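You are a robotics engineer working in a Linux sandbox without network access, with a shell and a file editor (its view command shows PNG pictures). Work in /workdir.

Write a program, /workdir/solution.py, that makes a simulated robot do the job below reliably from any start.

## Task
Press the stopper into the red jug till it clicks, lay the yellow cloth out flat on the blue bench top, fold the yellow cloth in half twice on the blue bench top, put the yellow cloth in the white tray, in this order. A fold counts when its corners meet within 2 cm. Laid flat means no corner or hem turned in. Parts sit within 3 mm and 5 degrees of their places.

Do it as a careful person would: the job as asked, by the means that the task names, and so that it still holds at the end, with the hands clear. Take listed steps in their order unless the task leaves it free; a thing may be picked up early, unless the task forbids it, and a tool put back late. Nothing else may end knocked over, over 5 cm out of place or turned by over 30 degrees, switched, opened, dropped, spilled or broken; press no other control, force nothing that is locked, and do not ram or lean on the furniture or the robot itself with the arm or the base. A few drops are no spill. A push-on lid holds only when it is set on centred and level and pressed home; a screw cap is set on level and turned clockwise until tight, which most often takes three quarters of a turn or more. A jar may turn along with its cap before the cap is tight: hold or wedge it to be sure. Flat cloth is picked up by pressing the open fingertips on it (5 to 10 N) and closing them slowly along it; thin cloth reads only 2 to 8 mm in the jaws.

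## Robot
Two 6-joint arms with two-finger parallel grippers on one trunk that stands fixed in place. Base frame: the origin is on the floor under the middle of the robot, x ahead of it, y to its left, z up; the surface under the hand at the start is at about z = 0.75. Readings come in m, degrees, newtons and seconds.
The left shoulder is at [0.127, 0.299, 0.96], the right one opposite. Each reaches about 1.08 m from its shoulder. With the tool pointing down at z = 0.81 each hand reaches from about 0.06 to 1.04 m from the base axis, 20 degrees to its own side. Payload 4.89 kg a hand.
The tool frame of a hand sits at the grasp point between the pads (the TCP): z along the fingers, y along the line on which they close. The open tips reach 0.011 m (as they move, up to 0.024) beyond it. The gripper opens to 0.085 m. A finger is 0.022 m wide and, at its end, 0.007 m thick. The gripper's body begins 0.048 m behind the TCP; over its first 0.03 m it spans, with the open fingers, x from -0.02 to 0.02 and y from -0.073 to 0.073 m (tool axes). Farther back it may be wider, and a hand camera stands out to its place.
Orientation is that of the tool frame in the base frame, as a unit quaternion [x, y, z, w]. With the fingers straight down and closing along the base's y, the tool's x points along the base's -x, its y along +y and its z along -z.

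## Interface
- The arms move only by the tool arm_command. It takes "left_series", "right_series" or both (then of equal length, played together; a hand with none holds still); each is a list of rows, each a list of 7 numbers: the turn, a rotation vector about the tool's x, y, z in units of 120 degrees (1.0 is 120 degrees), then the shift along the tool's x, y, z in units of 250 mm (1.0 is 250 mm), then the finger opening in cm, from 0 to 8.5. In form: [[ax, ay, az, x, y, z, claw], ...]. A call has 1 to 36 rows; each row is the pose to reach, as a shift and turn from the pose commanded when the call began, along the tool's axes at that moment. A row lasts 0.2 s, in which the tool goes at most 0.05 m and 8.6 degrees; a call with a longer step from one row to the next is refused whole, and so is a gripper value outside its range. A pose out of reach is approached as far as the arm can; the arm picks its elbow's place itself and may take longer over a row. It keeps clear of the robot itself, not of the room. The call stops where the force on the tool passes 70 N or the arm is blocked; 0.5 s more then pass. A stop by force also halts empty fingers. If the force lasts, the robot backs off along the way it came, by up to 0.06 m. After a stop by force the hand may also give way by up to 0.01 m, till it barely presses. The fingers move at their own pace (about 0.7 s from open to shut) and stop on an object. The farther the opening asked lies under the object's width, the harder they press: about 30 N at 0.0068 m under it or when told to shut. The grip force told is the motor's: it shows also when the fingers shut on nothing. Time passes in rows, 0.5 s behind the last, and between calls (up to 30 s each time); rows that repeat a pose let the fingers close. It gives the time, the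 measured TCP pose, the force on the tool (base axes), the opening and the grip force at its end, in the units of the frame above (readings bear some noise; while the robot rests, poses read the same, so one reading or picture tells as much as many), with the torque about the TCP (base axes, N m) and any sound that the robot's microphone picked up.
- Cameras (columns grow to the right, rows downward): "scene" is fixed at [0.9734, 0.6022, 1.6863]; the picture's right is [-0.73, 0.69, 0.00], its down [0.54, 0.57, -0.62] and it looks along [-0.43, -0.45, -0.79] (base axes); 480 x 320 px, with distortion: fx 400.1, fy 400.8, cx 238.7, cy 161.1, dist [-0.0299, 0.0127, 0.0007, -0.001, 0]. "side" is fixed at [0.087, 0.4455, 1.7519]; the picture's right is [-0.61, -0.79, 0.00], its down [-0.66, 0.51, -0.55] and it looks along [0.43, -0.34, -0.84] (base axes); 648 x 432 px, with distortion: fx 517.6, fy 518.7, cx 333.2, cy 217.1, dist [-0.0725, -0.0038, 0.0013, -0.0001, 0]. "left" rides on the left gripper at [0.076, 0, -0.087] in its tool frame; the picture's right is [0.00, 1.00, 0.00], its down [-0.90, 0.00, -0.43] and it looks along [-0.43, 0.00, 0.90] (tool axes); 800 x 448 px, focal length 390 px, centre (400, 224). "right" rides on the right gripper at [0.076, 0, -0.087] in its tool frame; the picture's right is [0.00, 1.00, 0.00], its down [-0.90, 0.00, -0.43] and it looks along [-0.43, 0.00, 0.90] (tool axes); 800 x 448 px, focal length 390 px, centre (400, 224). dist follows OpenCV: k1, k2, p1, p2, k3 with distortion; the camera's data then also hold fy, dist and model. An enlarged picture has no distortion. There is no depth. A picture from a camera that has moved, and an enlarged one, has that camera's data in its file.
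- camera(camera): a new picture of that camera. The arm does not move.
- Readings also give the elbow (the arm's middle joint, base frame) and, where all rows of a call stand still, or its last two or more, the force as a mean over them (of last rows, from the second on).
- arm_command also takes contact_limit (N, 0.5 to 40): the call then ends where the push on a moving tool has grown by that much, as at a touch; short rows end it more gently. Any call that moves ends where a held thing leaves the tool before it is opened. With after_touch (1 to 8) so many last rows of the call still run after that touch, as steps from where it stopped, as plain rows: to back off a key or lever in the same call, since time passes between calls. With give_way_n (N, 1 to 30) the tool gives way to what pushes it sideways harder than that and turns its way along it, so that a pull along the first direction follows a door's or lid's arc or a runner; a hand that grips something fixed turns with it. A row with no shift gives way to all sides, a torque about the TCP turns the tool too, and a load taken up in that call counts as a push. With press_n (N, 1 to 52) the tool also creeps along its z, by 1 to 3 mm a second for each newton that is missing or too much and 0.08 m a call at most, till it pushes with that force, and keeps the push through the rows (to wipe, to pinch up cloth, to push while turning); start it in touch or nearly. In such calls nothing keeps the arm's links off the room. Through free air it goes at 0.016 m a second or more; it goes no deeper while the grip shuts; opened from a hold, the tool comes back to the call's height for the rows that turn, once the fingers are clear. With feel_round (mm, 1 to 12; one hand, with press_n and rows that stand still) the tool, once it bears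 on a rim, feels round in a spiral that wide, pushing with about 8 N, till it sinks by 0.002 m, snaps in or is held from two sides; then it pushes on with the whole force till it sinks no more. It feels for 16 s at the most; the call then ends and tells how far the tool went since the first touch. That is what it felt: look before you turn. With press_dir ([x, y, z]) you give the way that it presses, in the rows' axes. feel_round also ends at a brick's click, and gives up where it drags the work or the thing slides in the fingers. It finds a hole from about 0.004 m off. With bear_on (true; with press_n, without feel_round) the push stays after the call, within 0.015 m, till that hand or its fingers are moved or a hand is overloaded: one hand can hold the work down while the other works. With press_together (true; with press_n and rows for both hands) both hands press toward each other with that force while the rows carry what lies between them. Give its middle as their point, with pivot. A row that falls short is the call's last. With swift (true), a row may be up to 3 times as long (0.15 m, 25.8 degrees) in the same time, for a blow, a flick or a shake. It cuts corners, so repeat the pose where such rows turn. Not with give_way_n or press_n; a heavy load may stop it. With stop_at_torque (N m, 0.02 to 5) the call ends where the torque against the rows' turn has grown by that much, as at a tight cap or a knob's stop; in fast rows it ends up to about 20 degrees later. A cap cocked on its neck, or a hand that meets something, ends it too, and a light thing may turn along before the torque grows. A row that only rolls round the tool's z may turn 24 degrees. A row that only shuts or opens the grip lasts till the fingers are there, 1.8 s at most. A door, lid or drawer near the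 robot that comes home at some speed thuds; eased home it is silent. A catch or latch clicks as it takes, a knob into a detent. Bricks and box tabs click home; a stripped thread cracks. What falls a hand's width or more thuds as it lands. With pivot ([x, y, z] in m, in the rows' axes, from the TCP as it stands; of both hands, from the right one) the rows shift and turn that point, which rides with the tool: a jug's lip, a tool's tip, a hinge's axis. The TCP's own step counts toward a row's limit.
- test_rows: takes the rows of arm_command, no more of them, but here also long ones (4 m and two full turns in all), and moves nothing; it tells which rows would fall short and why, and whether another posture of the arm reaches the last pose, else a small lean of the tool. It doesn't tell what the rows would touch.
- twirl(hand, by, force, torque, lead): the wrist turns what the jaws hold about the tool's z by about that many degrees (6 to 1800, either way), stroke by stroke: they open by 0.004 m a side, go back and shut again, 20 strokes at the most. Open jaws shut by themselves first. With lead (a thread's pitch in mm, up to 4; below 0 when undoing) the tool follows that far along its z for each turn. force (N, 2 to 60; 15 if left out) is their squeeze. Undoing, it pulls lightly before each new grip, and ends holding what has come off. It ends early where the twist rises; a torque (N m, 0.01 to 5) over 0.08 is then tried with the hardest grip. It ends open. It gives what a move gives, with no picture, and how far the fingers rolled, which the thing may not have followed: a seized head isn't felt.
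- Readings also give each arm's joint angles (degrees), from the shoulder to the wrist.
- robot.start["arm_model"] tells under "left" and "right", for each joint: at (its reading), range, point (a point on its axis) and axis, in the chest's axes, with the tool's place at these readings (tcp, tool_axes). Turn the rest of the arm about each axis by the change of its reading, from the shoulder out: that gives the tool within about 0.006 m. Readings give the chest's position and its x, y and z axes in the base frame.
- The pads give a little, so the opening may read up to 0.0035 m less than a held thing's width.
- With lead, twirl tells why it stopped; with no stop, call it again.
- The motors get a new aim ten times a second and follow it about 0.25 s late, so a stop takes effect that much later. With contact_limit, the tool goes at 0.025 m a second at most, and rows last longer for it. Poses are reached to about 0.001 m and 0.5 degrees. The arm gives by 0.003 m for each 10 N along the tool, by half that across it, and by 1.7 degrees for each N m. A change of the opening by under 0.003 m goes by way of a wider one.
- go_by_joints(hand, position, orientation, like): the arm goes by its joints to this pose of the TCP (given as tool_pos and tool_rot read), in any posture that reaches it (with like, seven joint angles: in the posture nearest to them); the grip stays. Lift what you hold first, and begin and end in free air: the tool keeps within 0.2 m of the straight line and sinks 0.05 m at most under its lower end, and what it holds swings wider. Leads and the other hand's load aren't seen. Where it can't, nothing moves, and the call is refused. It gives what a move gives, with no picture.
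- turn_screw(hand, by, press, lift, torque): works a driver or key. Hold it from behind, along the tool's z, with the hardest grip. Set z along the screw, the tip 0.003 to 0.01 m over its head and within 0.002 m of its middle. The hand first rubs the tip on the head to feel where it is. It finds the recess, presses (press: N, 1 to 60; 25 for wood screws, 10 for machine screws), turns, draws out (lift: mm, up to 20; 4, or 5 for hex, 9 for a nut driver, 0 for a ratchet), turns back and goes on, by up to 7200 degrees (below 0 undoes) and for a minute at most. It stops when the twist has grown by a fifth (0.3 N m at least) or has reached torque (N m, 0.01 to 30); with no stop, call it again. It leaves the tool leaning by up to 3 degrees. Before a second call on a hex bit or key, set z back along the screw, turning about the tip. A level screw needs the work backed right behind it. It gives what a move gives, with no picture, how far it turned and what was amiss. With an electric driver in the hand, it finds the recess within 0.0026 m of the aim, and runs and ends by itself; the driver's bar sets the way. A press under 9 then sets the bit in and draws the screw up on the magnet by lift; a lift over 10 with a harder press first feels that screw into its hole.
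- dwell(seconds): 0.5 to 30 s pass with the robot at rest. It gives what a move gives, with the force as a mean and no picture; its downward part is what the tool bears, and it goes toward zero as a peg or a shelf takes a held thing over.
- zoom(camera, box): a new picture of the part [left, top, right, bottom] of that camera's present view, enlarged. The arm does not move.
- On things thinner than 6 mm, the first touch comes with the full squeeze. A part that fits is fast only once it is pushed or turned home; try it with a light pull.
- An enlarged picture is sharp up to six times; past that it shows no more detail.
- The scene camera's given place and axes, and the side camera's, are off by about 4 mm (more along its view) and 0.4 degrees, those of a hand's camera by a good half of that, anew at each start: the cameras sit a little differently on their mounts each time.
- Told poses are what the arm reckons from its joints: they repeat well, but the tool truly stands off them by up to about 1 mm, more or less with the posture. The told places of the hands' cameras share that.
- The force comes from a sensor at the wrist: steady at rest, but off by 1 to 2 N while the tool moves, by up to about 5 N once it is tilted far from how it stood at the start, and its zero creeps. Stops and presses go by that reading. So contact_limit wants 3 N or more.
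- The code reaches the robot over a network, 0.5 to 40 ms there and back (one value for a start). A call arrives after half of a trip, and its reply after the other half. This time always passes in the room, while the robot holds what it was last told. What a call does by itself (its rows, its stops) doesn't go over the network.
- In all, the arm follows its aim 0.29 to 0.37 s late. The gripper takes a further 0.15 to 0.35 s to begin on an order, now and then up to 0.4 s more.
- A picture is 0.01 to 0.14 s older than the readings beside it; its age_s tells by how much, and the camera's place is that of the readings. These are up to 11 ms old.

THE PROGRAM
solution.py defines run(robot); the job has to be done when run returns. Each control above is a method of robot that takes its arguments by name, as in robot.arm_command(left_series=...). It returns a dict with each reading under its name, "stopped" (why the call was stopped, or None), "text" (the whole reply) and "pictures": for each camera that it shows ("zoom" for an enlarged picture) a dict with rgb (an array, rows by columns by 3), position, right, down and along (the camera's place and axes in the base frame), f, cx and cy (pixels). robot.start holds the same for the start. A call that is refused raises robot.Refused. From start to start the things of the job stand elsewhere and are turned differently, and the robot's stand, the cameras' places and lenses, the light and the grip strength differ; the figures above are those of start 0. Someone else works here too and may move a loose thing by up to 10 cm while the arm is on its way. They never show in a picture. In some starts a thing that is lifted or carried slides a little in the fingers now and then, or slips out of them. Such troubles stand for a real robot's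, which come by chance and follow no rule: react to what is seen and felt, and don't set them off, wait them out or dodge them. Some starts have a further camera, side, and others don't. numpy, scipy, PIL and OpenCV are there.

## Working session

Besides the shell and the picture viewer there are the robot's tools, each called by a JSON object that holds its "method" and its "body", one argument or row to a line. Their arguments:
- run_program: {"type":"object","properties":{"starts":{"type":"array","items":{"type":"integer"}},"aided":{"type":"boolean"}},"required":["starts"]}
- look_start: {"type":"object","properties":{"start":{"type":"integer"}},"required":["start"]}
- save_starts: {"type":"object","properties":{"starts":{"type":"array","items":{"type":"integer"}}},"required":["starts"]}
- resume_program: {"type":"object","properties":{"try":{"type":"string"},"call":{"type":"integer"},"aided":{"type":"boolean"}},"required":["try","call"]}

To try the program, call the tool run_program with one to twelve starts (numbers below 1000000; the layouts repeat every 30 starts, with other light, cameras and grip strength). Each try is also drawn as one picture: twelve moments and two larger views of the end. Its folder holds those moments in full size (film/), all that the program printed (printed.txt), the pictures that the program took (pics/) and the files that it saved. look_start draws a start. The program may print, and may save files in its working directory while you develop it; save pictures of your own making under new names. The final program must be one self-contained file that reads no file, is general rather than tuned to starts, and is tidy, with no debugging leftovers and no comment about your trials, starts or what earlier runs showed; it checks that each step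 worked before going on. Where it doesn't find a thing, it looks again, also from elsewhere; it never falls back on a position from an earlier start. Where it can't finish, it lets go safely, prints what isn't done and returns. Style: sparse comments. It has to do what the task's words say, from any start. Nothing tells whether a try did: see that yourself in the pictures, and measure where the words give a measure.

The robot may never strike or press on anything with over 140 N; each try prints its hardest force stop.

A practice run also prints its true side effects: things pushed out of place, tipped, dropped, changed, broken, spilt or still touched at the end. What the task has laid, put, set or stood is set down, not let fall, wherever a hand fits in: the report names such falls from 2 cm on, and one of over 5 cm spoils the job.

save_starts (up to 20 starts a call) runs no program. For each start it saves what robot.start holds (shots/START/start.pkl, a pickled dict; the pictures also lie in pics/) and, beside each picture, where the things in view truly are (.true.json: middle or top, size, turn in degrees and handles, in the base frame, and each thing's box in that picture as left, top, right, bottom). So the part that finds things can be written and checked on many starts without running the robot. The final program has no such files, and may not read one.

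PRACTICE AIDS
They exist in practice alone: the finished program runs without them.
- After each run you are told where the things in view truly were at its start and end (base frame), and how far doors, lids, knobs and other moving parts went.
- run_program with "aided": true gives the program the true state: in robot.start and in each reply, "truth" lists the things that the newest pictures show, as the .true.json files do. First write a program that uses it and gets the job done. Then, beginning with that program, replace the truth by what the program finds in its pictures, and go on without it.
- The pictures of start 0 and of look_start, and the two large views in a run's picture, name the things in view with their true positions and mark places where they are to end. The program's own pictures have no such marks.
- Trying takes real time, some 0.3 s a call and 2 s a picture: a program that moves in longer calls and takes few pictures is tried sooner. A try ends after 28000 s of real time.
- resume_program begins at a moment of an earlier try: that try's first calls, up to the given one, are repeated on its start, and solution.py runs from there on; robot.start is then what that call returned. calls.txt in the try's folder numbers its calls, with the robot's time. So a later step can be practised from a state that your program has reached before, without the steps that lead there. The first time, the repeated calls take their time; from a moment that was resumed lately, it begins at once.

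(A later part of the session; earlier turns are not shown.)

View /workdir/v/a.jpg

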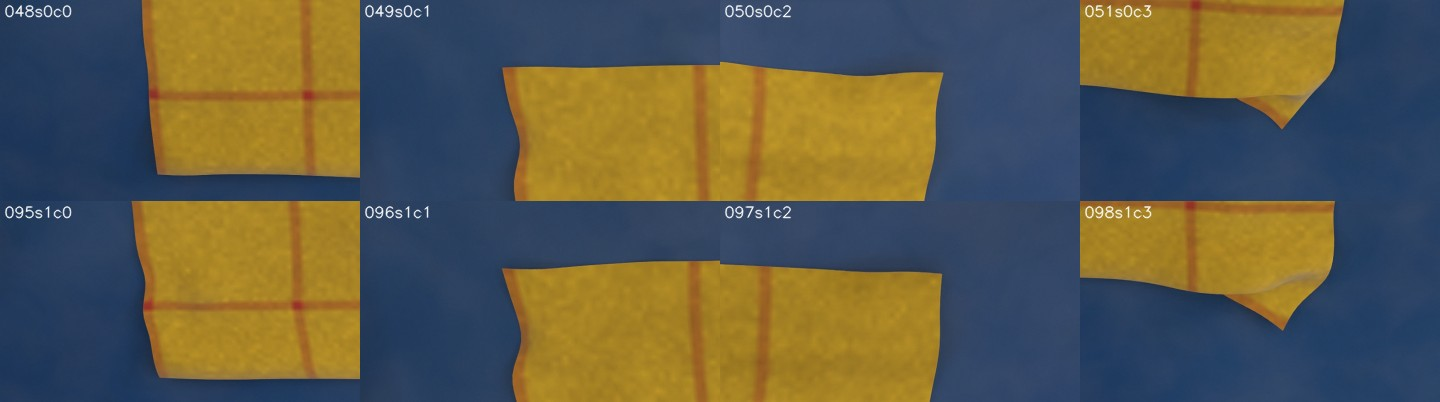

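```bash
cd /workdir && wc -l src/*.py | tail -30 && cat src/base.py src/arm.py src/body.py
```

```text
   52 src/arm.py
   98 src/base.py
  185 src/body.py
  207 src/cloth.py
  192 src/cloth_old.py
   89 src/dbg.py
   12 src/e1.py
   17 src/e2.py
   34 src/e3.py
   15 src/e4.py
   13 src/e4_f2.py
   57 src/e4h.py
   34 src/e5.py
   11 src/e6.py
   24 src/e7.py
  214 src/flat.py
  192 src/fold.py
  224 src/jug.py
  162 src/see.py
  136 src/shape.py
 1968 total
from collections import namedtuple

import numpy as np
import cv2
from scipy import ndimage
from scipy.spatial.transform import Rotation

HANDS = ("left", "right")
UP = np.array([0.0, 0.0, 1.0])


def unit(v):
    v = np.asarray(v, float)
    return v / max(np.linalg.norm(v), 1e-12)


def down(yaw=0.0, pitch=0.0, roll=0.0):
    """Fingers down; at yaw 0 they close along y. Pitch leans the tips ahead, roll leans them left."""
    return Rotation.from_euler("YXZ", [-pitch, roll, yaw], degrees=True) * Rotation.from_quat([0, 1, 0, 0])


def angles(rot):
    pitch, roll, yaw = (rot * down().inv()).as_euler("YXZ", degrees=True)
    return np.array([yaw, -pitch, roll])


def heading(deg):
    return np.array([np.cos(np.radians(deg)), np.sin(np.radians(deg))])


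def turned(v, deg):
    return np.asarray(v) @ np.array([heading(deg), heading(deg + 90)])


def bearing(v):
    return float(np.degrees(np.arctan2(v[1], v[0])))


def wrap(deg, period=360):
    return (deg + period / 2) % period - period / 2


def at(xy, z):
    return np.array([xy[0], xy[1], z], float)


def norm(v):
    return np.linalg.norm(v, axis=-1)


def blueness(rgb):
    r, g, b = np.moveaxis(rgb, -1, 0)
    return (b - np.maximum(r, 0.75 * g)) / (rgb.max(-1) + 8)


class Cam:
    def __init__(self, pic, jaws=None):
        self.jaws = jaws
        self.rgb = np.ascontiguousarray(pic["rgb"])
        self.pos = np.array(pic["position"], float)
        self.R = np.array([pic["right"], pic["down"], pic["along"]], float)
        self.K = np.array([[pic["f"], 0, pic["cx"]], [0, pic.get("fy") or pic["f"], pic["cy"]], [0, 0, 1.0]])
        dist = pic.get("dist")
        self.dist = np.zeros(5) if dist is None else np.array(dist, float)
        self.h, self.w = self.rgb.shape[:2]
        blue = blueness(cv2.blur(self.rgb, (5, 5))[::4, ::4].astype(np.float32))
        self.bench_blue = np.percentile(blue[blue > 0.2], 60) if (blue > 0.2).mean() > 0.03 else 0.45

    def project(self, pts):
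        q = (np.asarray(pts, float) - self.pos) @ self.R.T
        z = np.maximum(q[..., 2], 1e-6)
        x, y = np.clip(q[..., 0] / z, -2, 2), np.clip(q[..., 1] / z, -2, 2)
        k1, k2, p1, p2, k3 = self.dist
        r2 = x * x + y * y
        s = 1 + r2 * (k1 + r2 * (k2 + r2 * k3))
        xd = x * s + 2 * p1 * x * y + p2 * (r2 + 2 * x * x)
        yd = y * s + p1 * (r2 + 2 * y * y) + 2 * p2 * x * y
        return np.stack([xd * self.K[0, 0] + self.K[0, 2] - 0.5, yd * self.K[1, 1] + self.K[1, 2] - 0.5], -1)

    def shows(self, u, v):
        """Whether these pixels lie in the picture and clear of the camera's own fingers."""
        seen = (u > 1) & (u < self.w - 2) & (v > 1) & (v < self.h - 2)
        if self.jaws is None:
            return seen
        side, low = np.abs(u - self.K[0, 2]) / self.K[0, 0], (v - self.K[1, 2]) / self.K[1, 1]
        if self.jaws > 8:
            return seen & ((side < 0.31) | (low < np.clip(side - 0.39, 0.11, 0.41)))
        return seen & ((low < 0.12) | ((side < 0.073 * self.jaws - 0.03) & (low < 0.4)))

    def rays(self, px):
        px = np.asarray(px, float)
        n = cv2.undistortPoints(px.reshape(-1, 1, 2) + 0.5, self.K, self.dist).reshape(-1, 2)
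        d = np.c_[n, np.ones(len(n))] @ self.R
        return (d / np.linalg.norm(d, axis=1, keepdims=True)).reshape(px.shape[:-1] + (3,))

    def on_plane(self, px, z):
        d = self.rays(px)
        return self.pos + d * ((z - self.pos[2]) / d[..., 2])[..., None]


class Arm:
    """Joint model of one arm, for reach and clearance checks."""

    def __init__(self, start, hand):
        m = start["arm_model"][hand]
        chest, axes = np.array(start["chest position"]), np.array(start["chest axes"])
        self.keep = [i for i, r in enumerate(m["range"]) if r[1] > r[0]]
        self.at = np.radians(m["at"])[self.keep]
        self.range = np.radians(m["range"])[self.keep]
        self.point = np.array(m["point"])[self.keep] @ axes + chest
        self.axis = np.array([unit(a) for a in np.array(m["axis"])[self.keep] @ axes])
        self.tcp = np.array(m["tcp"]) @ axes + chest
        self.tool = Rotation.from_quat(start[hand + "_tool_rot"]).as_matrix()
        self.cross = np.array([np.cross(np.eye(3), a) for a in self.axis])

    def forward(self, q):
        R, t = np.eye(3), np.zeros(3)
        points, axes = [], []
        for p, a, K, d in zip(self.point, self.axis, self.cross, q - self.at):
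            points.append(R @ p + t)
            axes.append(R @ a)
            R = R @ (np.eye(3) + np.sin(d) * K + (1 - np.cos(d)) * K @ K)
            t = points[-1] - R @ p
        return R @ self.tcp + t, R @ self.tool, np.array(points), np.array(axes)

    def solve(self, p, r, q):
        goal = r.as_matrix()
        for _ in range(40):
            tcp, R, points, axes = self.forward(q)
            err = np.r_[p - tcp, 0.3 * cv2.Rodrigues(goal @ R.T)[0].ravel()]
            if np.linalg.norm(err) < 5e-4:
                return q if q[2] > np.radians(14) and abs(np.sin(q[4])) > 0.25 else None
            J = np.vstack([np.cross(axes, tcp - points).T, 0.3 * axes.T])
            dq = J.T @ np.linalg.solve(J @ J.T + 1e-4 * np.eye(6), err)
            q = np.clip(q + dq * min(1, 0.4 / np.abs(dq).max()), self.range[:, 0], self.range[:, 1])
        return None

    def spheres(self, q, claw):
        """Rows of x, y, z and radius that cover the arm from the elbow down."""
        tcp, R, points, _ = self.forward(q)
        elbow, wrist1, wrist2 = points[2:5]
        hub = tcp - 0.242 * R[:, 2]
        balls = [(*(elbow + (wrist1 - elbow) * t), 0.045) for t in np.linspace(0, 1, 8)]
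        balls += [(*elbow, 0.07), (*wrist1, 0.055), (*(wrist1 + wrist2) / 2, 0.045), (*wrist2, 0.048), (*hub, 0.048)]
        balls += [(*(tcp - d * R[:, 2]), 0.043) for d in (0.09, 0.13, 0.18)]
        balls += [(*(tcp + R @ [0.076, 0, -0.087]), 0.032)]
        for side in (-1, 1):
            balls += [(*(tcp + R @ [0, side * (claw / 200 + out), z]), r)
                      for out, z, r in ((0.004, 0.01, 0.013), (0.014, -0.02, 0.018), (0.012, -0.05, 0.022))]
        return np.array(balls)


class Failed(Exception):
    pass


class Unsafe(Failed):
    pass


class Body:
    """Motion in the base frame. A pose is (position, (yaw, pitch, roll), claw in cm)."""

    def __init__(self, robot):
        self.robot = robot
        self.now = robot.start
        self.claw = {h: 8.5 for h in HANDS}
        self.arms = {h: Arm(robot.start, h) for h in HANDS}
        self.bench = None
        self.tray = None
        self.jug = None
        self.handle = None
        self.clicked = False

    def pos(self, hand):
        return np.array(self.now[hand + "_tool_pos"], float)

    def rot(self, hand):
        return Rotation.from_quat(self.now[hand + "_tool_rot"])

    def gap(self, hand):
        return float(self.now[hand + "_finger_gap"])

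    def force(self, hand):
        return np.array(self.now[hand + "_contact_force"], float)

    def joints(self, hand):
        return np.radians(self.now[hand + "_joint angles"])[self.arms[hand].keep]

    def attitude(self, hand):
        """Yaw, pitch and roll, with the yaw counted as the wrist has wound it."""
        a, q = angles(self.rot(hand)), np.degrees(self.joints(hand))
        wound = (q[0] - q[5]) * self.arms[hand].axis[0, 2]
        a[0] = wound + wrap(a[0] - wound)
        return a

    def solve(self, hand, p, a):
        a, q = np.r_[a, 0, 0][:3], self.joints(hand)
        q[5] = q[0] - np.radians(a[0]) * self.arms[hand].axis[0, 2]
        return self.arms[hand].solve(p, down(*a), q)

    def call(self, name, **args):
        reply = getattr(self.robot, name)(**args)
        if "left_tool_pos" in reply:
            self.now = reply
        self.clicked |= "snap" in reply["text"]
        return reply

    def look(self, camera):
        return Cam(self.call("camera", camera=camera)["pictures"][camera], self.claw.get(camera))

    def zoom(self, camera, box):
        return Cam(self.call("zoom", camera=camera, box=[int(round(b)) for b in box])["pictures"]["zoom"])

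    def rows(self, hand, poses):
        p0, r0 = self.pos(hand), self.rot(hand).inv()
        return [[*((r0 * down(*a)).as_rotvec(degrees=True) / 120).tolist(), *(r0.apply(p - p0) / 0.25).tolist(), float(c)]
                for p, a, c in poses]

    def play(self, tracks, **options):
        n = len(next(iter(tracks.values())))
        for i in range(0, n, 36):
            part = {h: t[i:i + 36] for h, t in tracks.items()}
            reply = self.call("arm_command", **{h + "_series": self.rows(h, t) for h, t in part.items()}, **options)
            for h, t in part.items():
                self.claw[h] = t[-1][2]
            if reply["stopped"]:
                break
        return reply

    def plan(self, legs, step=0.042, turn=7.5):
        """Cuts legs, each {hand: pose} with None for 'as it is', into rows."""
        state = {h: (self.pos(h), self.attitude(h), self.claw[h]) for h in HANDS if any(h in leg for leg in legs)}
        tracks = {h: [] for h in state}
        for leg in legs:
            goal, n = {}, leg.get("rows", 1)
            for h, old in state.items():
                p, a, c = (o if v is None else v for o, v in zip(old, tuple(leg.get(h, ())) + (None,) * 3))
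                goal[h] = (np.array(p, float), np.r_[a, 0, 0][:3].astype(float), c)
                n = max(n, norm(goal[h][0] - old[0]) / leg.get("step", step), norm(goal[h][1] - old[1]) / turn)
            n = int(np.ceil(n))
            for h, (p0, a0, c0) in state.items():
                p1, a1, c1 = goal[h]
                for t in np.arange(1, n + 1) / n:
                    tracks[h].append((p0 + (p1 - p0) * t, a0 + (a1 - a0) * t, c0 + (c1 - c0) * t if leg.get("ease") else c1))
                tracks[h] += [tracks[h][-1]] * leg.get("rest", 0)
            state = goal
        return tracks

    def room(self, balls, near=None):
        """The least gap between these spheres and the walls or the jug."""
        p, r = balls[:, :3], balls[:, 3]
        gaps = [1.0]
        if self.bench is not None:
            gaps += [(p[:, 1] - r - self.bench[0, 1]).min() + 0.01, (self.bench[1, 0] - p[:, 0] - r).min() - 0.02]
        if self.tray is not None and near != "tray":
            middle, half, turn = self.tray[:3]
            out = np.abs(turned(p[:, :2] - middle, -turn)) - half
            out = np.where(out.max(1) > 0, norm(np.maximum(out, 0)), np.maximum(-out.max(1) - 0.006, 0))
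            gaps.append((np.hypot(out, np.maximum(p[:, 2] - TRAY_RIM, 0)) - r).min() - 0.004)
        if self.jug is not None and near != "jug":
            posts = [(self.jug, 0.037, JUG_TOP - 0.07), (self.jug, 0.028, JUG_TOP - 0.025)]
            if self.handle is None:
                posts += [(self.jug, 0.065, JUG_TOP - 0.065)]
            else:
                posts += [(self.jug + d * heading(self.handle), 0.016, JUG_TOP - 0.03) for d in (0.047, -0.03)]
            for xy, radius, top in posts:
                gaps.append((np.hypot(norm(p[:, :2] - xy), np.maximum(p[:, 2] - top, 0)) - radius - r).min())
        return min(gaps)

    def safe(self, tracks, near=None, margin=0.006):
        """Whether all rows are in reach and clear of the walls, the jug and the other arm."""
        q = {h: self.joints(h) for h in HANDS}
        balls = {h: self.arms[h].spheres(q[h], self.claw[h]) for h in HANDS}

        def gap():
            a, b = balls.values()
            between = (norm(a[:, None, :3] - b[None, :, :3]) - a[:, None, 3] - b[None, :, 3]).min()
            return min(between - 0.01, *(self.room(balls[h], near) for h in tracks))

        least = min(margin, gap() - 0.002)
        for row in zip(*tracks.values()):
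            for h, (p, a, claw) in zip(tracks, row):
                q[h] = self.arms[h].solve(p, down(*a), q[h])
                if q[h] is None:
                    self.why = ("reach", h, p, a)
                    return False
                balls[h] = self.arms[h].spheres(q[h], claw)
            if gap() < least:
                self.why = ("gap", gap(), [self.room(balls[h], near) for h in tracks], row)
                return False
        return True

    def go(self, *legs, step=0.042, turn=7.5, near=None, **options):
        tracks = self.plan(legs, step, turn)
        if not self.safe(tracks, near):
            raise Unsafe("no clear way for the arm", self.why)
        return self.play(tracks, **options)

    def move(self, hand, p=None, a=None, claw=None, rows=1, rest=0, **options):
        return self.go({hand: (p, a, claw), "rows": rows, "rest": rest}, **options)

    def within_reach(self, hand, p, a):
        """The point, drawn toward the shoulder as far as the arm needs."""
        arm, p = self.arms[hand], np.array(p, float)
        for _ in range(30):
            q = self.solve(hand, p, a)
            if q is not None and q[2] > np.radians(20):
                break
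            p[:2] += 0.012 * unit(arm.point[0, :2] - p[:2])
        return p

    def route(self, goals, then=(), floor=BENCH_Z + 0.11):
        """Legs that bring the hands to their goals over whatever stands between, or None."""
        for height in (floor, JUG_TOP + 0.05, JUG_TOP + 0.11):
            for turn_late in (False, True):
                rise, cross = {}, {}
                for h, (p, a, claw) in goals.items():
                    here, now = self.pos(h), self.attitude(h)
                    a = now if a is None else a
                    if here[2] < height - 0.005 and (norm(here[:2] - p[:2]) > 0.02 or abs(now[0] - np.ravel(a)[0]) > 10):
                        rise[h] = (self.within_reach(h, at(here, height), now),)
                        cross[h] = (self.within_reach(h, at(p, max(height, p[2])), a), None if turn_late else a, claw)
                    elif here[2] >= height - 0.005:
                        cross[h] = (self.within_reach(h, at(p, max(height, p[2])), a), None if turn_late else a, claw)
                legs = [leg for leg in (rise, cross) if leg] + [dict(goals, rest=1)]
                if self.safe(self.plan(legs + list(then))):
                    return legs
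        return None

    def travel(self, goals, **options):
        legs = self.route(goals, **options)
        if legs is None:
            raise Unsafe("no clear way for the arm", self.why)
        return self.go(*legs)
```

```bash
cd /workdir && cat src/cloth.py src/fold.py
```

```text
TOUCH_Z = BENCH_Z + 0.025
JAWS = 4.0
WIDE = 8.5
SHUT = dict(left=0.0, right=0.0)
SIGN = {"left": 1, "right": -1}
AHEAD = np.array([1.0, 0.0])


def touch_z(jaws):
    """The height of the tool when fingertips this far apart rest on the bench."""
    return TOUCH_Z - 0.011 * (jaws / 8.5) ** 2


class ClothHands(JugWork):
    """Ways to see, pinch, hang and slide the cloth."""

    def __init__(self, robot):
        super().__init__(robot)
        self.cloth = None

    def choose_site(self):
        self.edge = self.bench[0, 0]
        self.tray_side = self.tray[0][1] + self.tray[1].max()
        self.site = np.array([max(self.edge + 0.045, 0.5) + SIDE / 2, max(self.tray_side + 0.26, -0.02)])

    def view(self, middle, hand="left", half=0.32, z=1.2):
        other = HANDS[hand == "left"]
        p = self.within_reach(hand, at(middle + [-0.29 * (z - BENCH_Z), 0.02 * SIGN[hand]], z), 0)
        self.travel({hand: (p, (0, 0, 0), 8.5), other: self.aside(other)})
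        cams = [self.look(hand)]
        shape = Outline(cams, middle, half, self.bench)
        for pitch in (16, -16):
            if not shape.found or ((shape.points[shape.cut, 0] - p[0] - 0.05) * pitch > 0).any():
                self.move(hand, p + [0.0016 * pitch, 0, 0.0017 * pitch], (0, pitch), rest=1)
                cams.append(self.look(hand))
                shape = Outline(cams, middle, half, self.bench)
        self.log("view", shape.area / SIDE ** 2, shape.found and (shape.whole, shape.middle))
        save(f"view{self.ncall:03d}", cams)
        return shape

    def see_cloth(self, hand="left"):
        def anywhere(cam):
            shape = Outline(cam, self.bench.mean(0), (self.bench[1] - self.bench[0]) / 2, self.bench, 0.002)
            return shape.middle if shape.area > 0.006 else None

        for again in (True, True, False):
            if self.cloth is None:
                self.cloth, self.views = self.search(anywhere, "yellow cloth"), []
            shape = self.view(self.cloth, hand)
            off = norm(shape.middle - self.cloth) if shape.found else 1
            self.cloth = shape.middle if shape.found else None
            if shape.found and (off < (0.09 if shape.whole else 0.03) or not again):
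                return shape
        raise Failed("the yellow cloth was not found")

    def best_yaw(self, hand, axis, turn=0.0):
        """Of the yaws that close the fingers along this axis, the one that suits the wrist now and after the turn."""
        best = -35 * SIGN[hand]
        options = wrap(bearing(axis) - 90, 180) + np.array([-180, 0, 180])
        return min(options, key=lambda y: abs(y + turn - best) + 3 * max(abs(y - best) - 120, 0))

    def closer(self, hand, grip):
        """The grip, set right by a look from just above it; None if the cloth is not there."""
        cam = self.look(hand)
        save(f"hover{self.ncall:03d}{hand}", cam)
        shape = Outline(cam, grip["edge"], 0.08, self.bench, 0.0005)
        if not shape.found or norm(shape.nearest(grip["edge"]) - grip["edge"]) > 0.02:
            self.log("not there", hand)
            return None
        if "out" in grip:
            near = shape.points[norm(shape.points - grip["edge"]) < 0.028] - grip["edge"]
            self.log("spine off", np.median(near @ grip["out"]))
            return dict(grip, xy=grip["xy"] + np.median(near @ grip["out"]) * grip["out"])
        if "hem" in grip:
            tips = [i for i in shape.tips() if norm(shape.points[i] - grip["edge"]) < 0.015]
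            if tips:
                new = shape.grip(max(tips, key=shape.cornerness), grip["hem"], True)
                offset = -turned(self.lens_error, self.attitude(hand)[0]) * (hand == self.HAND)
                if norm(new["xy"] - grip["xy"]) < 0.015:
                    return dict(grip, xy=new["xy"] + offset)
        return grip

    def holding(self, hands):
        return [h for h in hands if self.gap(h) > 0.0009]

    def hover(self, grips, jaws=JAWS):
        return {h: (at(g["xy"], TOUCH_Z + 0.07), g["yaw"], jaws) for h, g in grips.items()}

    def lower(self, grips, jaws=JAWS):
        return [{h: (at(g["xy"], TOUCH_Z + 0.03),) for h, g in grips.items()},
                {"step": 0.012, **{h: (at(g["xy"], touch_z(jaws) + 0.007),) for h, g in grips.items()}}]

    def gather(self, grips, jaws, press):
        """Presses the open fingertips on the cloth and closes them along it."""
        settle = [{"rows": 4, **{h: () for h in grips}}]
        for claw in np.linspace(jaws, 0, 2 if jaws <= JAWS else 5)[1:]:
            self.go(*settle, {"rows": 2, "ease": True, **{h: (None, None, max(claw, SHUT[h])) for h in grips}}, press_n=press)
            settle = []

    def pinch(self, grips, jaws=JAWS, press=9, least=0.0009):
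        """Pinches the cloth up at these places; lets go again unless every hand has it."""
        self.travel(self.hover(grips, jaws))
        fine = {h: self.closer(h, g) for h, g in grips.items()}
        if None in fine.values():
            return False
        grips = fine if self.safe(self.plan(self.lower(fine, jaws))) else grips
        self.go(*self.lower(grips, jaws))
        self.gather(grips, jaws, press)
        weak = []
        for less in (6, 3):
            if any(self.now[h + "_gripper_force"] < 5 and self.gap(h) > SHUT[h] / 100 + 0.0005 * bool(SHUT[h]) for h in grips):
                weak.append([self.gap(h) for h in grips])
                self.go({h: (None, None, 0.55 if self.gap(h) < 0.004 and less < 6 else 0.0) for h in grips},
                        {"rows": 2, **{h: (None, None, SHUT[h]) for h in grips}}, press_n=less)
        self.log("pinched", [(self.gap(h), self.now[h + "_gripper_force"]) for h in grips], weak)
        self.go({"step": 0.015, **{h: (self.pos(h) + 0.04 * UP,) for h in grips}})
        self.log("lifted", [(self.gap(h), self.now[h + "_gripper_force"]) for h in grips], self.now["stopped"])
        if all(self.gap(h) > least for h in grips):
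            return True
        self.go({"step": 0.015, **{h: (at(g["xy"], TOUCH_Z + 0.005),) for h, g in grips.items()}})
        self.release(grips)
        return False

    def release(self, hands, jaws=JAWS, near=None):
        self.go({h: (None, None, jaws) for h in hands}, near=near)
        self.go({"step": 0.02, **{h: (self.pos(h) - self.rot(h).apply([0, 0, 0.06]),) for h in hands}}, near=near)

    def carry(self, *legs, **options):
        """Goes on to the last leg's end also if the cloth slips from a hand on the way."""
        if self.go(*legs, **options)["stopped"]:
            self.log("stopped", self.now["stopped"])
            self.go(legs[-1], **options)

    def drape(self, grips, middle, along, way, drop, height=0.03):
        """Legs that hang the cloth between both hands, and a function for those that lay it down along the way."""
        line = grips["left"]["xy"] - grips["right"]["xy"]
        mid, turn = grips["right"]["xy"] + line / 2, wrap(bearing(along) - bearing(line))
        width = norm(line) - 0.01
        end = middle + way * (drop / 2 - 0.01)
        hang, top = end - way * (drop + 0.055), TOUCH_Z + drop + 0.028
        final = {h: g["yaw"] + turn + g.get("twist", 0) for h, g in grips.items()}
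        pitch = 30 * np.clip((hang[0] + abs(along[0]) * width / 2 + 0.4 * (top - 1.1) - 0.7) / 0.15, 0, 1)
        rise = []
        for t in (0.25, 0.5, 0.75, 1):
            c, half = mid + (hang - mid) * t * t, turned(unit(line), turn * t) * width / 2
            z = TOUCH_Z + 0.04 + (top - TOUCH_Z - 0.04) * min(1, 1.4 * t)
            rise.append({h: (at(c + s * half, z), (grips[h]["yaw"] + (final[h] - grips[h]["yaw"]) * t, pitch * min(1, 1.6 * t)))
                         for h, s in SIGN.items()})

        def lay(width, shift=0.0):
            def both(xy, z, pitch):
                return {h: (at(xy + along * (s * width / 2 + shift), z), (final[h], pitch)) for h, s in SIGN.items()}

            last = 150 * max(end[0] - 0.84, 0)
            return [both(hang, top, pitch), both(end - 0.015 * way, TOUCH_Z + max(height, 0.025), last),
                    dict(both(end, TOUCH_Z + height, last), step=0.012)]

        return rise, lay, width

    def can_drape(self, grips, rise, legs, jaws=JAWS):
        shut = {h: (None, None, 0.0) for h in grips}
        leave = {h: (legs[-1][h][0] + [0.01, 0, 0.07], None, JAWS) for h in grips}
        return self.route(self.hover(grips, jaws), self.lower(grips, jaws) + [shut] + rise + legs + [leave])

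    def stretch(self, widest):
        """Draws the hands apart till the cloth is taut; how far apart they then are."""
        line = self.pos("left") - self.pos("right")
        extra = unit(line) * (widest - norm(line)) / 2
        legs = {h: (self.pos(h) + s * extra,) for h, s in SIGN.items()}
        tension = (self.force("right") - self.force("left")) @ unit(line) / 2
        if len(self.holding(HANDS)) == 2 and tension < 2 and self.safe(self.plan([legs])):
            self.go(legs, step=0.005, contact_limit=3)
        self.log("taut", norm(self.pos("left") - self.pos("right")))
        return norm(self.pos("left") - self.pos("right"))

    def rub(self, strokes, jaws, press=4):
        """Presses the fingertips on the cloth and slides them through these strokes, each a list of {hand: (xy, yaw)}."""
        def pose(step, lift):
            return {h: (at(xy, lift[h] + touch_z(jaws[h])), yaw, jaws[h]) for h, (xy, yaw) in step.items()}

        first, last = strokes[0][0], strokes[-1][-1]
        level = {z: dict.fromkeys(first, z) for z in (0, 0.004, 0.05)}
        sketch = [pose(step, level[0]) for stroke in strokes for step in stroke[::3] + stroke[-1:]]
        legs = self.route(pose(first, level[0.05]), sketch + [pose(last, level[0.05])])
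        if legs is None:
            return False
        self.go(*legs)
        self.go(pose(first, level[0.004]), step=0.012)
        self.go({"rows": 4, **{h: () for h in first}}, press_n=press)
        for stroke in strokes:
            for i in range(0, len(stroke), 30):
                lift = {h: self.pos(h)[2] - touch_z(jaws[h]) for h in first}
                self.play(self.plan([pose(step, lift) for step in stroke[i:i + 30]]), press_n=press)
            self.log("rubbed", self.now["stopped"])
        self.go({h: (self.pos(h) + 0.05 * UP,) for h in first}, step=0.02)
        return True

    def slide(self, stations, radius):
        """Slides the cloth under both hands. A station is the point between them and the bearing from right to left."""
        strokes = []
        for (c0, a0), (c1, a1) in zip(stations, stations[1:]):
            n = int(np.ceil(max(abs(a1 - a0) / 4, norm(c1 - c0) / 0.012, 1)))
            path = [(c0 + (c1 - c0) * t, a0 + (a1 - a0) * t) for t in np.linspace(0, 1, n + 1)]
            strokes.append([{h: (c + s * radius * heading(a), a - 90 - 90 * s) for h, s in SIGN.items()} for c, a in path])
        return self.rub(strokes, dict.fromkeys(HANDS, 6.0))


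V = dict(hem=0.008, spine=0.004)
Fold = namedtuple("Fold", "jaws hang finish")
FIRST, SECOND = Fold(JAWS, 0.172, 0.14), Fold(WIDE, 0.158, 0.105)
HALF = SIDE / 2


class Folding(Spreading):
    """Folds the cloth by its middle line: the halves hang together and are laid down toward the robot."""

    def __init__(self, robot):
        super().__init__(robot)
        self.spine = -AHEAD

    def brushed(self, grips, swing, middle, fold):
        """Legs that hang the held spine, brush the free hems along till they trail together, and lay it about the middle."""
        centre = np.mean([g["xy"] for g in grips.values()], 0)

        def pose(xy, z, part=1.0, lean=0):
            return {h: (at(xy + turned(g["xy"] - centre, swing * part) * 0.985, BENCH_Z + z), (g["yaw"] + swing * part, lean))
                    for h, g in grips.items()}

        end = middle - (fold.finish - 0.03) * AHEAD
        touch, top = end + (fold.finish + 0.07) * AHEAD, fold.hang + 0.06
        rise = [pose(centre + (touch - centre) * t, top, t) for t in (0, 0.33, 0.67, 1)]
        brush = [pose(touch - 0.01 * AHEAD, fold.hang - 0.015), pose(touch - 0.07 * AHEAD, fold.hang - 0.02)]
        lay = [pose(end + 0.4 * fold.finish * AHEAD, 0.095, lean=17), pose(end + 0.012 * AHEAD, 0.06, lean=35),
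               dict(pose(end, 0.039, lean=35), step=0.012)]
        leave = {h: (p - down(*a).apply([0, 0, 0.06]), None, 2.5) for h, (p, a) in pose(end, 0.039, lean=35).items()}
        return rise, brush, lay, leave

    def across(self, shape, a, b):
        """Grips at both ends of a line across the cloth, the jaws closing square to it, and that line's bearing."""
        ends = dict(zip(HANDS, sorted([a, b], key=lambda p: -p[1])))
        line, grips = unit(ends["left"] - ends["right"]), {}
        for h, s in SIGN.items():
            edge = shape.nearest(ends[h])
            grips[h] = dict(edge=edge, xy=ends[h] + line * ((edge - ends[h]) @ line - s * 0.016), yaw=bearing(line) - 90 - 90 * s)
        return grips, bearing(line)

    def double(self, grips, line, fold):
        shut = {h: (None, None, 0.0) for h in grips}
        for shift in ([x, y] for x in (0, -0.02) for y in (0, -0.04, 0.04)):
            middle = np.array([max(self.edge + 0.125, 0.58), self.site[1]]) + shift
            rise, brush, lay, leave = self.brushed(grips, wrap(90 - line), middle, fold)
            if self.route(self.hover(grips, fold.jaws), self.lower(grips, fold.jaws) + [shut] + rise + brush + lay + [leave]):
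                break
        else:
            self.log("no fold", self.why)
            return False
        self.log("fold", middle, grips, fold, corners(self).ravel())
        if not self.pinch(grips, fold.jaws):
            return False
        self.carry(*rise, step=0.03)
        hung(self, "hang %s" % [self.gap(h) for h in HANDS])
        self.carry(*brush, step=0.02)
        self.carry(*lay, step=0.025)
        hung(self, "down")
        self.release(HANDS, 2.5)
        self.cloth, self.spine = middle, -AHEAD
        return True

    def is_neat(self, shape, length, slack):
        """Whether the outline is a clean rectangle of this length by half the cloth's side."""
        sides = sorted(shape.sides(), key=lambda s: s.length)
        self.log("neat?", *(f"{bearing(s.out):.0f}:{s.length * 1000:.0f}/{s.ragged * 1000:.0f}/{s.missing * 1000:.0f}" for s in shape.sides()))
        report(self, "seen")
        return shape.whole and all(abs(s.length - due) < slack and s.ragged < slack and s.missing < 1.5 * slack
                                   for s, due in zip(sides, (HALF, HALF, length, length)))

    def fold_once(self, shape):
        """Returns the way to turn the strip so that the end where its lower layer sticks out lies far from the robot."""
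        sides = shape.sides()
        k = min((0, 1), key=lambda k: abs(sides[k].out[0]))
        grips, line = self.across(shape, sides[k].middle, sides[k + 2].middle)
        self.log("bias", shape.bias())
        return self.double(grips, line, FIRST) and np.sign(turned(shape.bias(), 90 - line).prod())

    def turn_strip(self, shape, sense):
        side = max(shape.sides(), key=lambda s: s.length)
        line = wrap(bearing(side.out), 180) + 90 - 20 * sense
        goal = np.array([max(self.edge + 0.2, 0.6), self.site[1]])
        if not self.slide([(shape.quad().mean(0), line), (goal, 90 + 52 * sense)], 0.12):
            return False
        self.cloth, self.spine = goal, turned(self.spine, 72 * sense)
        return True

    def fold_again(self, shape):
        sides = shape.sides()
        k = max((0, 1), key=lambda k: sides[k].length)
        grips, line = self.across(shape, sides[k].middle, sides[k + 2].middle)
        for h, g in grips.items():
            g["xy"] += heading(line - 90) * (V["spine"] if self.spine[1] * SIGN[h] > 0 else V["hem"])
        return self.double(grips, line, SECOND)

    def fold_twice(self, shape, slack):
        """The outline of the folded cloth, or None if a fold came out badly."""
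        sense = self.fold_once(shape)
        if not sense:
            return None
        shape = self.see_cloth()
        if not self.is_neat(shape, SIDE, slack) or not self.turn_strip(shape, sense):
            return None
        for _ in range(3):
            shape = self.see_cloth()
            if not self.is_neat(shape, SIDE, slack):
                return None
            if self.fold_again(shape):
                shape = self.see_cloth()
                return shape if self.is_neat(shape, HALF, slack) else None
        return None


class Stowing(Folding):
    """Tows the folded cloth into the tray, so that its corners lie together all the way."""

    def spine_of(self, shape):
        return max(shape.sides(), key=lambda s: s.out @ self.spine)

    def check_tray(self):
        """Looks at the tray and at the cloth beside it; the cloth's outline."""
        for _ in range(3):
            p = self.within_reach("right", at(self.tray[0] + [-0.12, 0.1], 1.2), 0)
            self.travel({"right": (p, (0, 0, 0), WIDE), "left": self.aside("left")})
            cam = self.look("right")
            save(f"tray{self.ncall:03d}", cam)
            found = find_tray(cam, self.bench)
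            self.log("tray", found, self.tray)
            if found is not None and found[3] and np.ptp(found[1]) < 0.012:
                self.tray = found
                return
            if found is not None:
                self.tray = (found[0], *self.tray[1:])

    def spin(self, shape, way, goal):
        """Slides the folded cloth under one open hand till it lies at the goal with its spine this way."""
        out, middle = self.spine_of(shape).out, shape.quad().mean(0)
        turn = wrap(bearing(way) - bearing(out))
        yaw = self.best_yaw("right", turned(out, 90), turn)
        steps = np.linspace(0, 1, int(max(abs(turn) / 5, norm(goal - middle) / 0.014)) + 2)
        if not self.rub([[{"right": (middle + (goal - middle) * t, yaw + turn * t)} for t in steps]], {"right": WIDE}):
            return False
        self.cloth, self.spine = goal, way
        return True

    def tow(self, side, middle, way):
        grip = dict(edge=side.middle, out=side.out, xy=side.middle + 0.005 * side.out, yaw=self.best_yaw("right", side.out))
        if not self.pinch({"right": grip}, 4.5, 7):
            return False
        yaw = grip["yaw"] + wrap(bearing(way) - bearing(side.out))
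        legs = [{"right": (at(grip["xy"], BENCH_Z + 0.11),)}]
        legs += [{"right": (at(middle + d * way, BENCH_Z + z), yaw)} for d, z in ((-0.06, 0.115), (0.04, 0.09), (0.068, 0.06), (0.076, 0.04))]
        self.carry(*legs, step=0.02, near="tray")
        self.release(["right"], 2.5, "tray")
        self.cloth = middle
        return True

    def stow(self, shape, slack):
        """True once the cloth is seen to lie folded inside the tray."""
        self.check_tray()
        for _ in range(6):
            middle, half, turn = self.tray[:3]
            way, side = heading(turn - 90), self.spine_of(shape)
            ready = middle - 0.265 * way
            if norm(shape.middle - ready) > 0.025 or side.out @ way < 0.98:
                self.spin(shape, way, ready)
            else:
                self.tow(side, middle, way)
            shape = self.see_cloth("right")
            if not self.is_neat(shape, HALF, slack):
                return False
            if (np.abs(turned(shape.points - middle, -turn)) < half).all():
                return True
        return False


class Job(Stowing):
    def do_cloth(self, rounds=2):
        self.choose_site()
        for _ in range(rounds):
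            slack = 0.02
            try:
                shape = self.fold_twice(self.lay_flat(), slack)
                if shape and self.stow(shape, slack):
                    return
            except Unsafe as e:
                self.log("UNSAFE", e)
                self.let_go()
            self.hints, self.trailing = [], None
            self.log("REDO")
        raise Failed("the cloth is not folded and in the tray")
```

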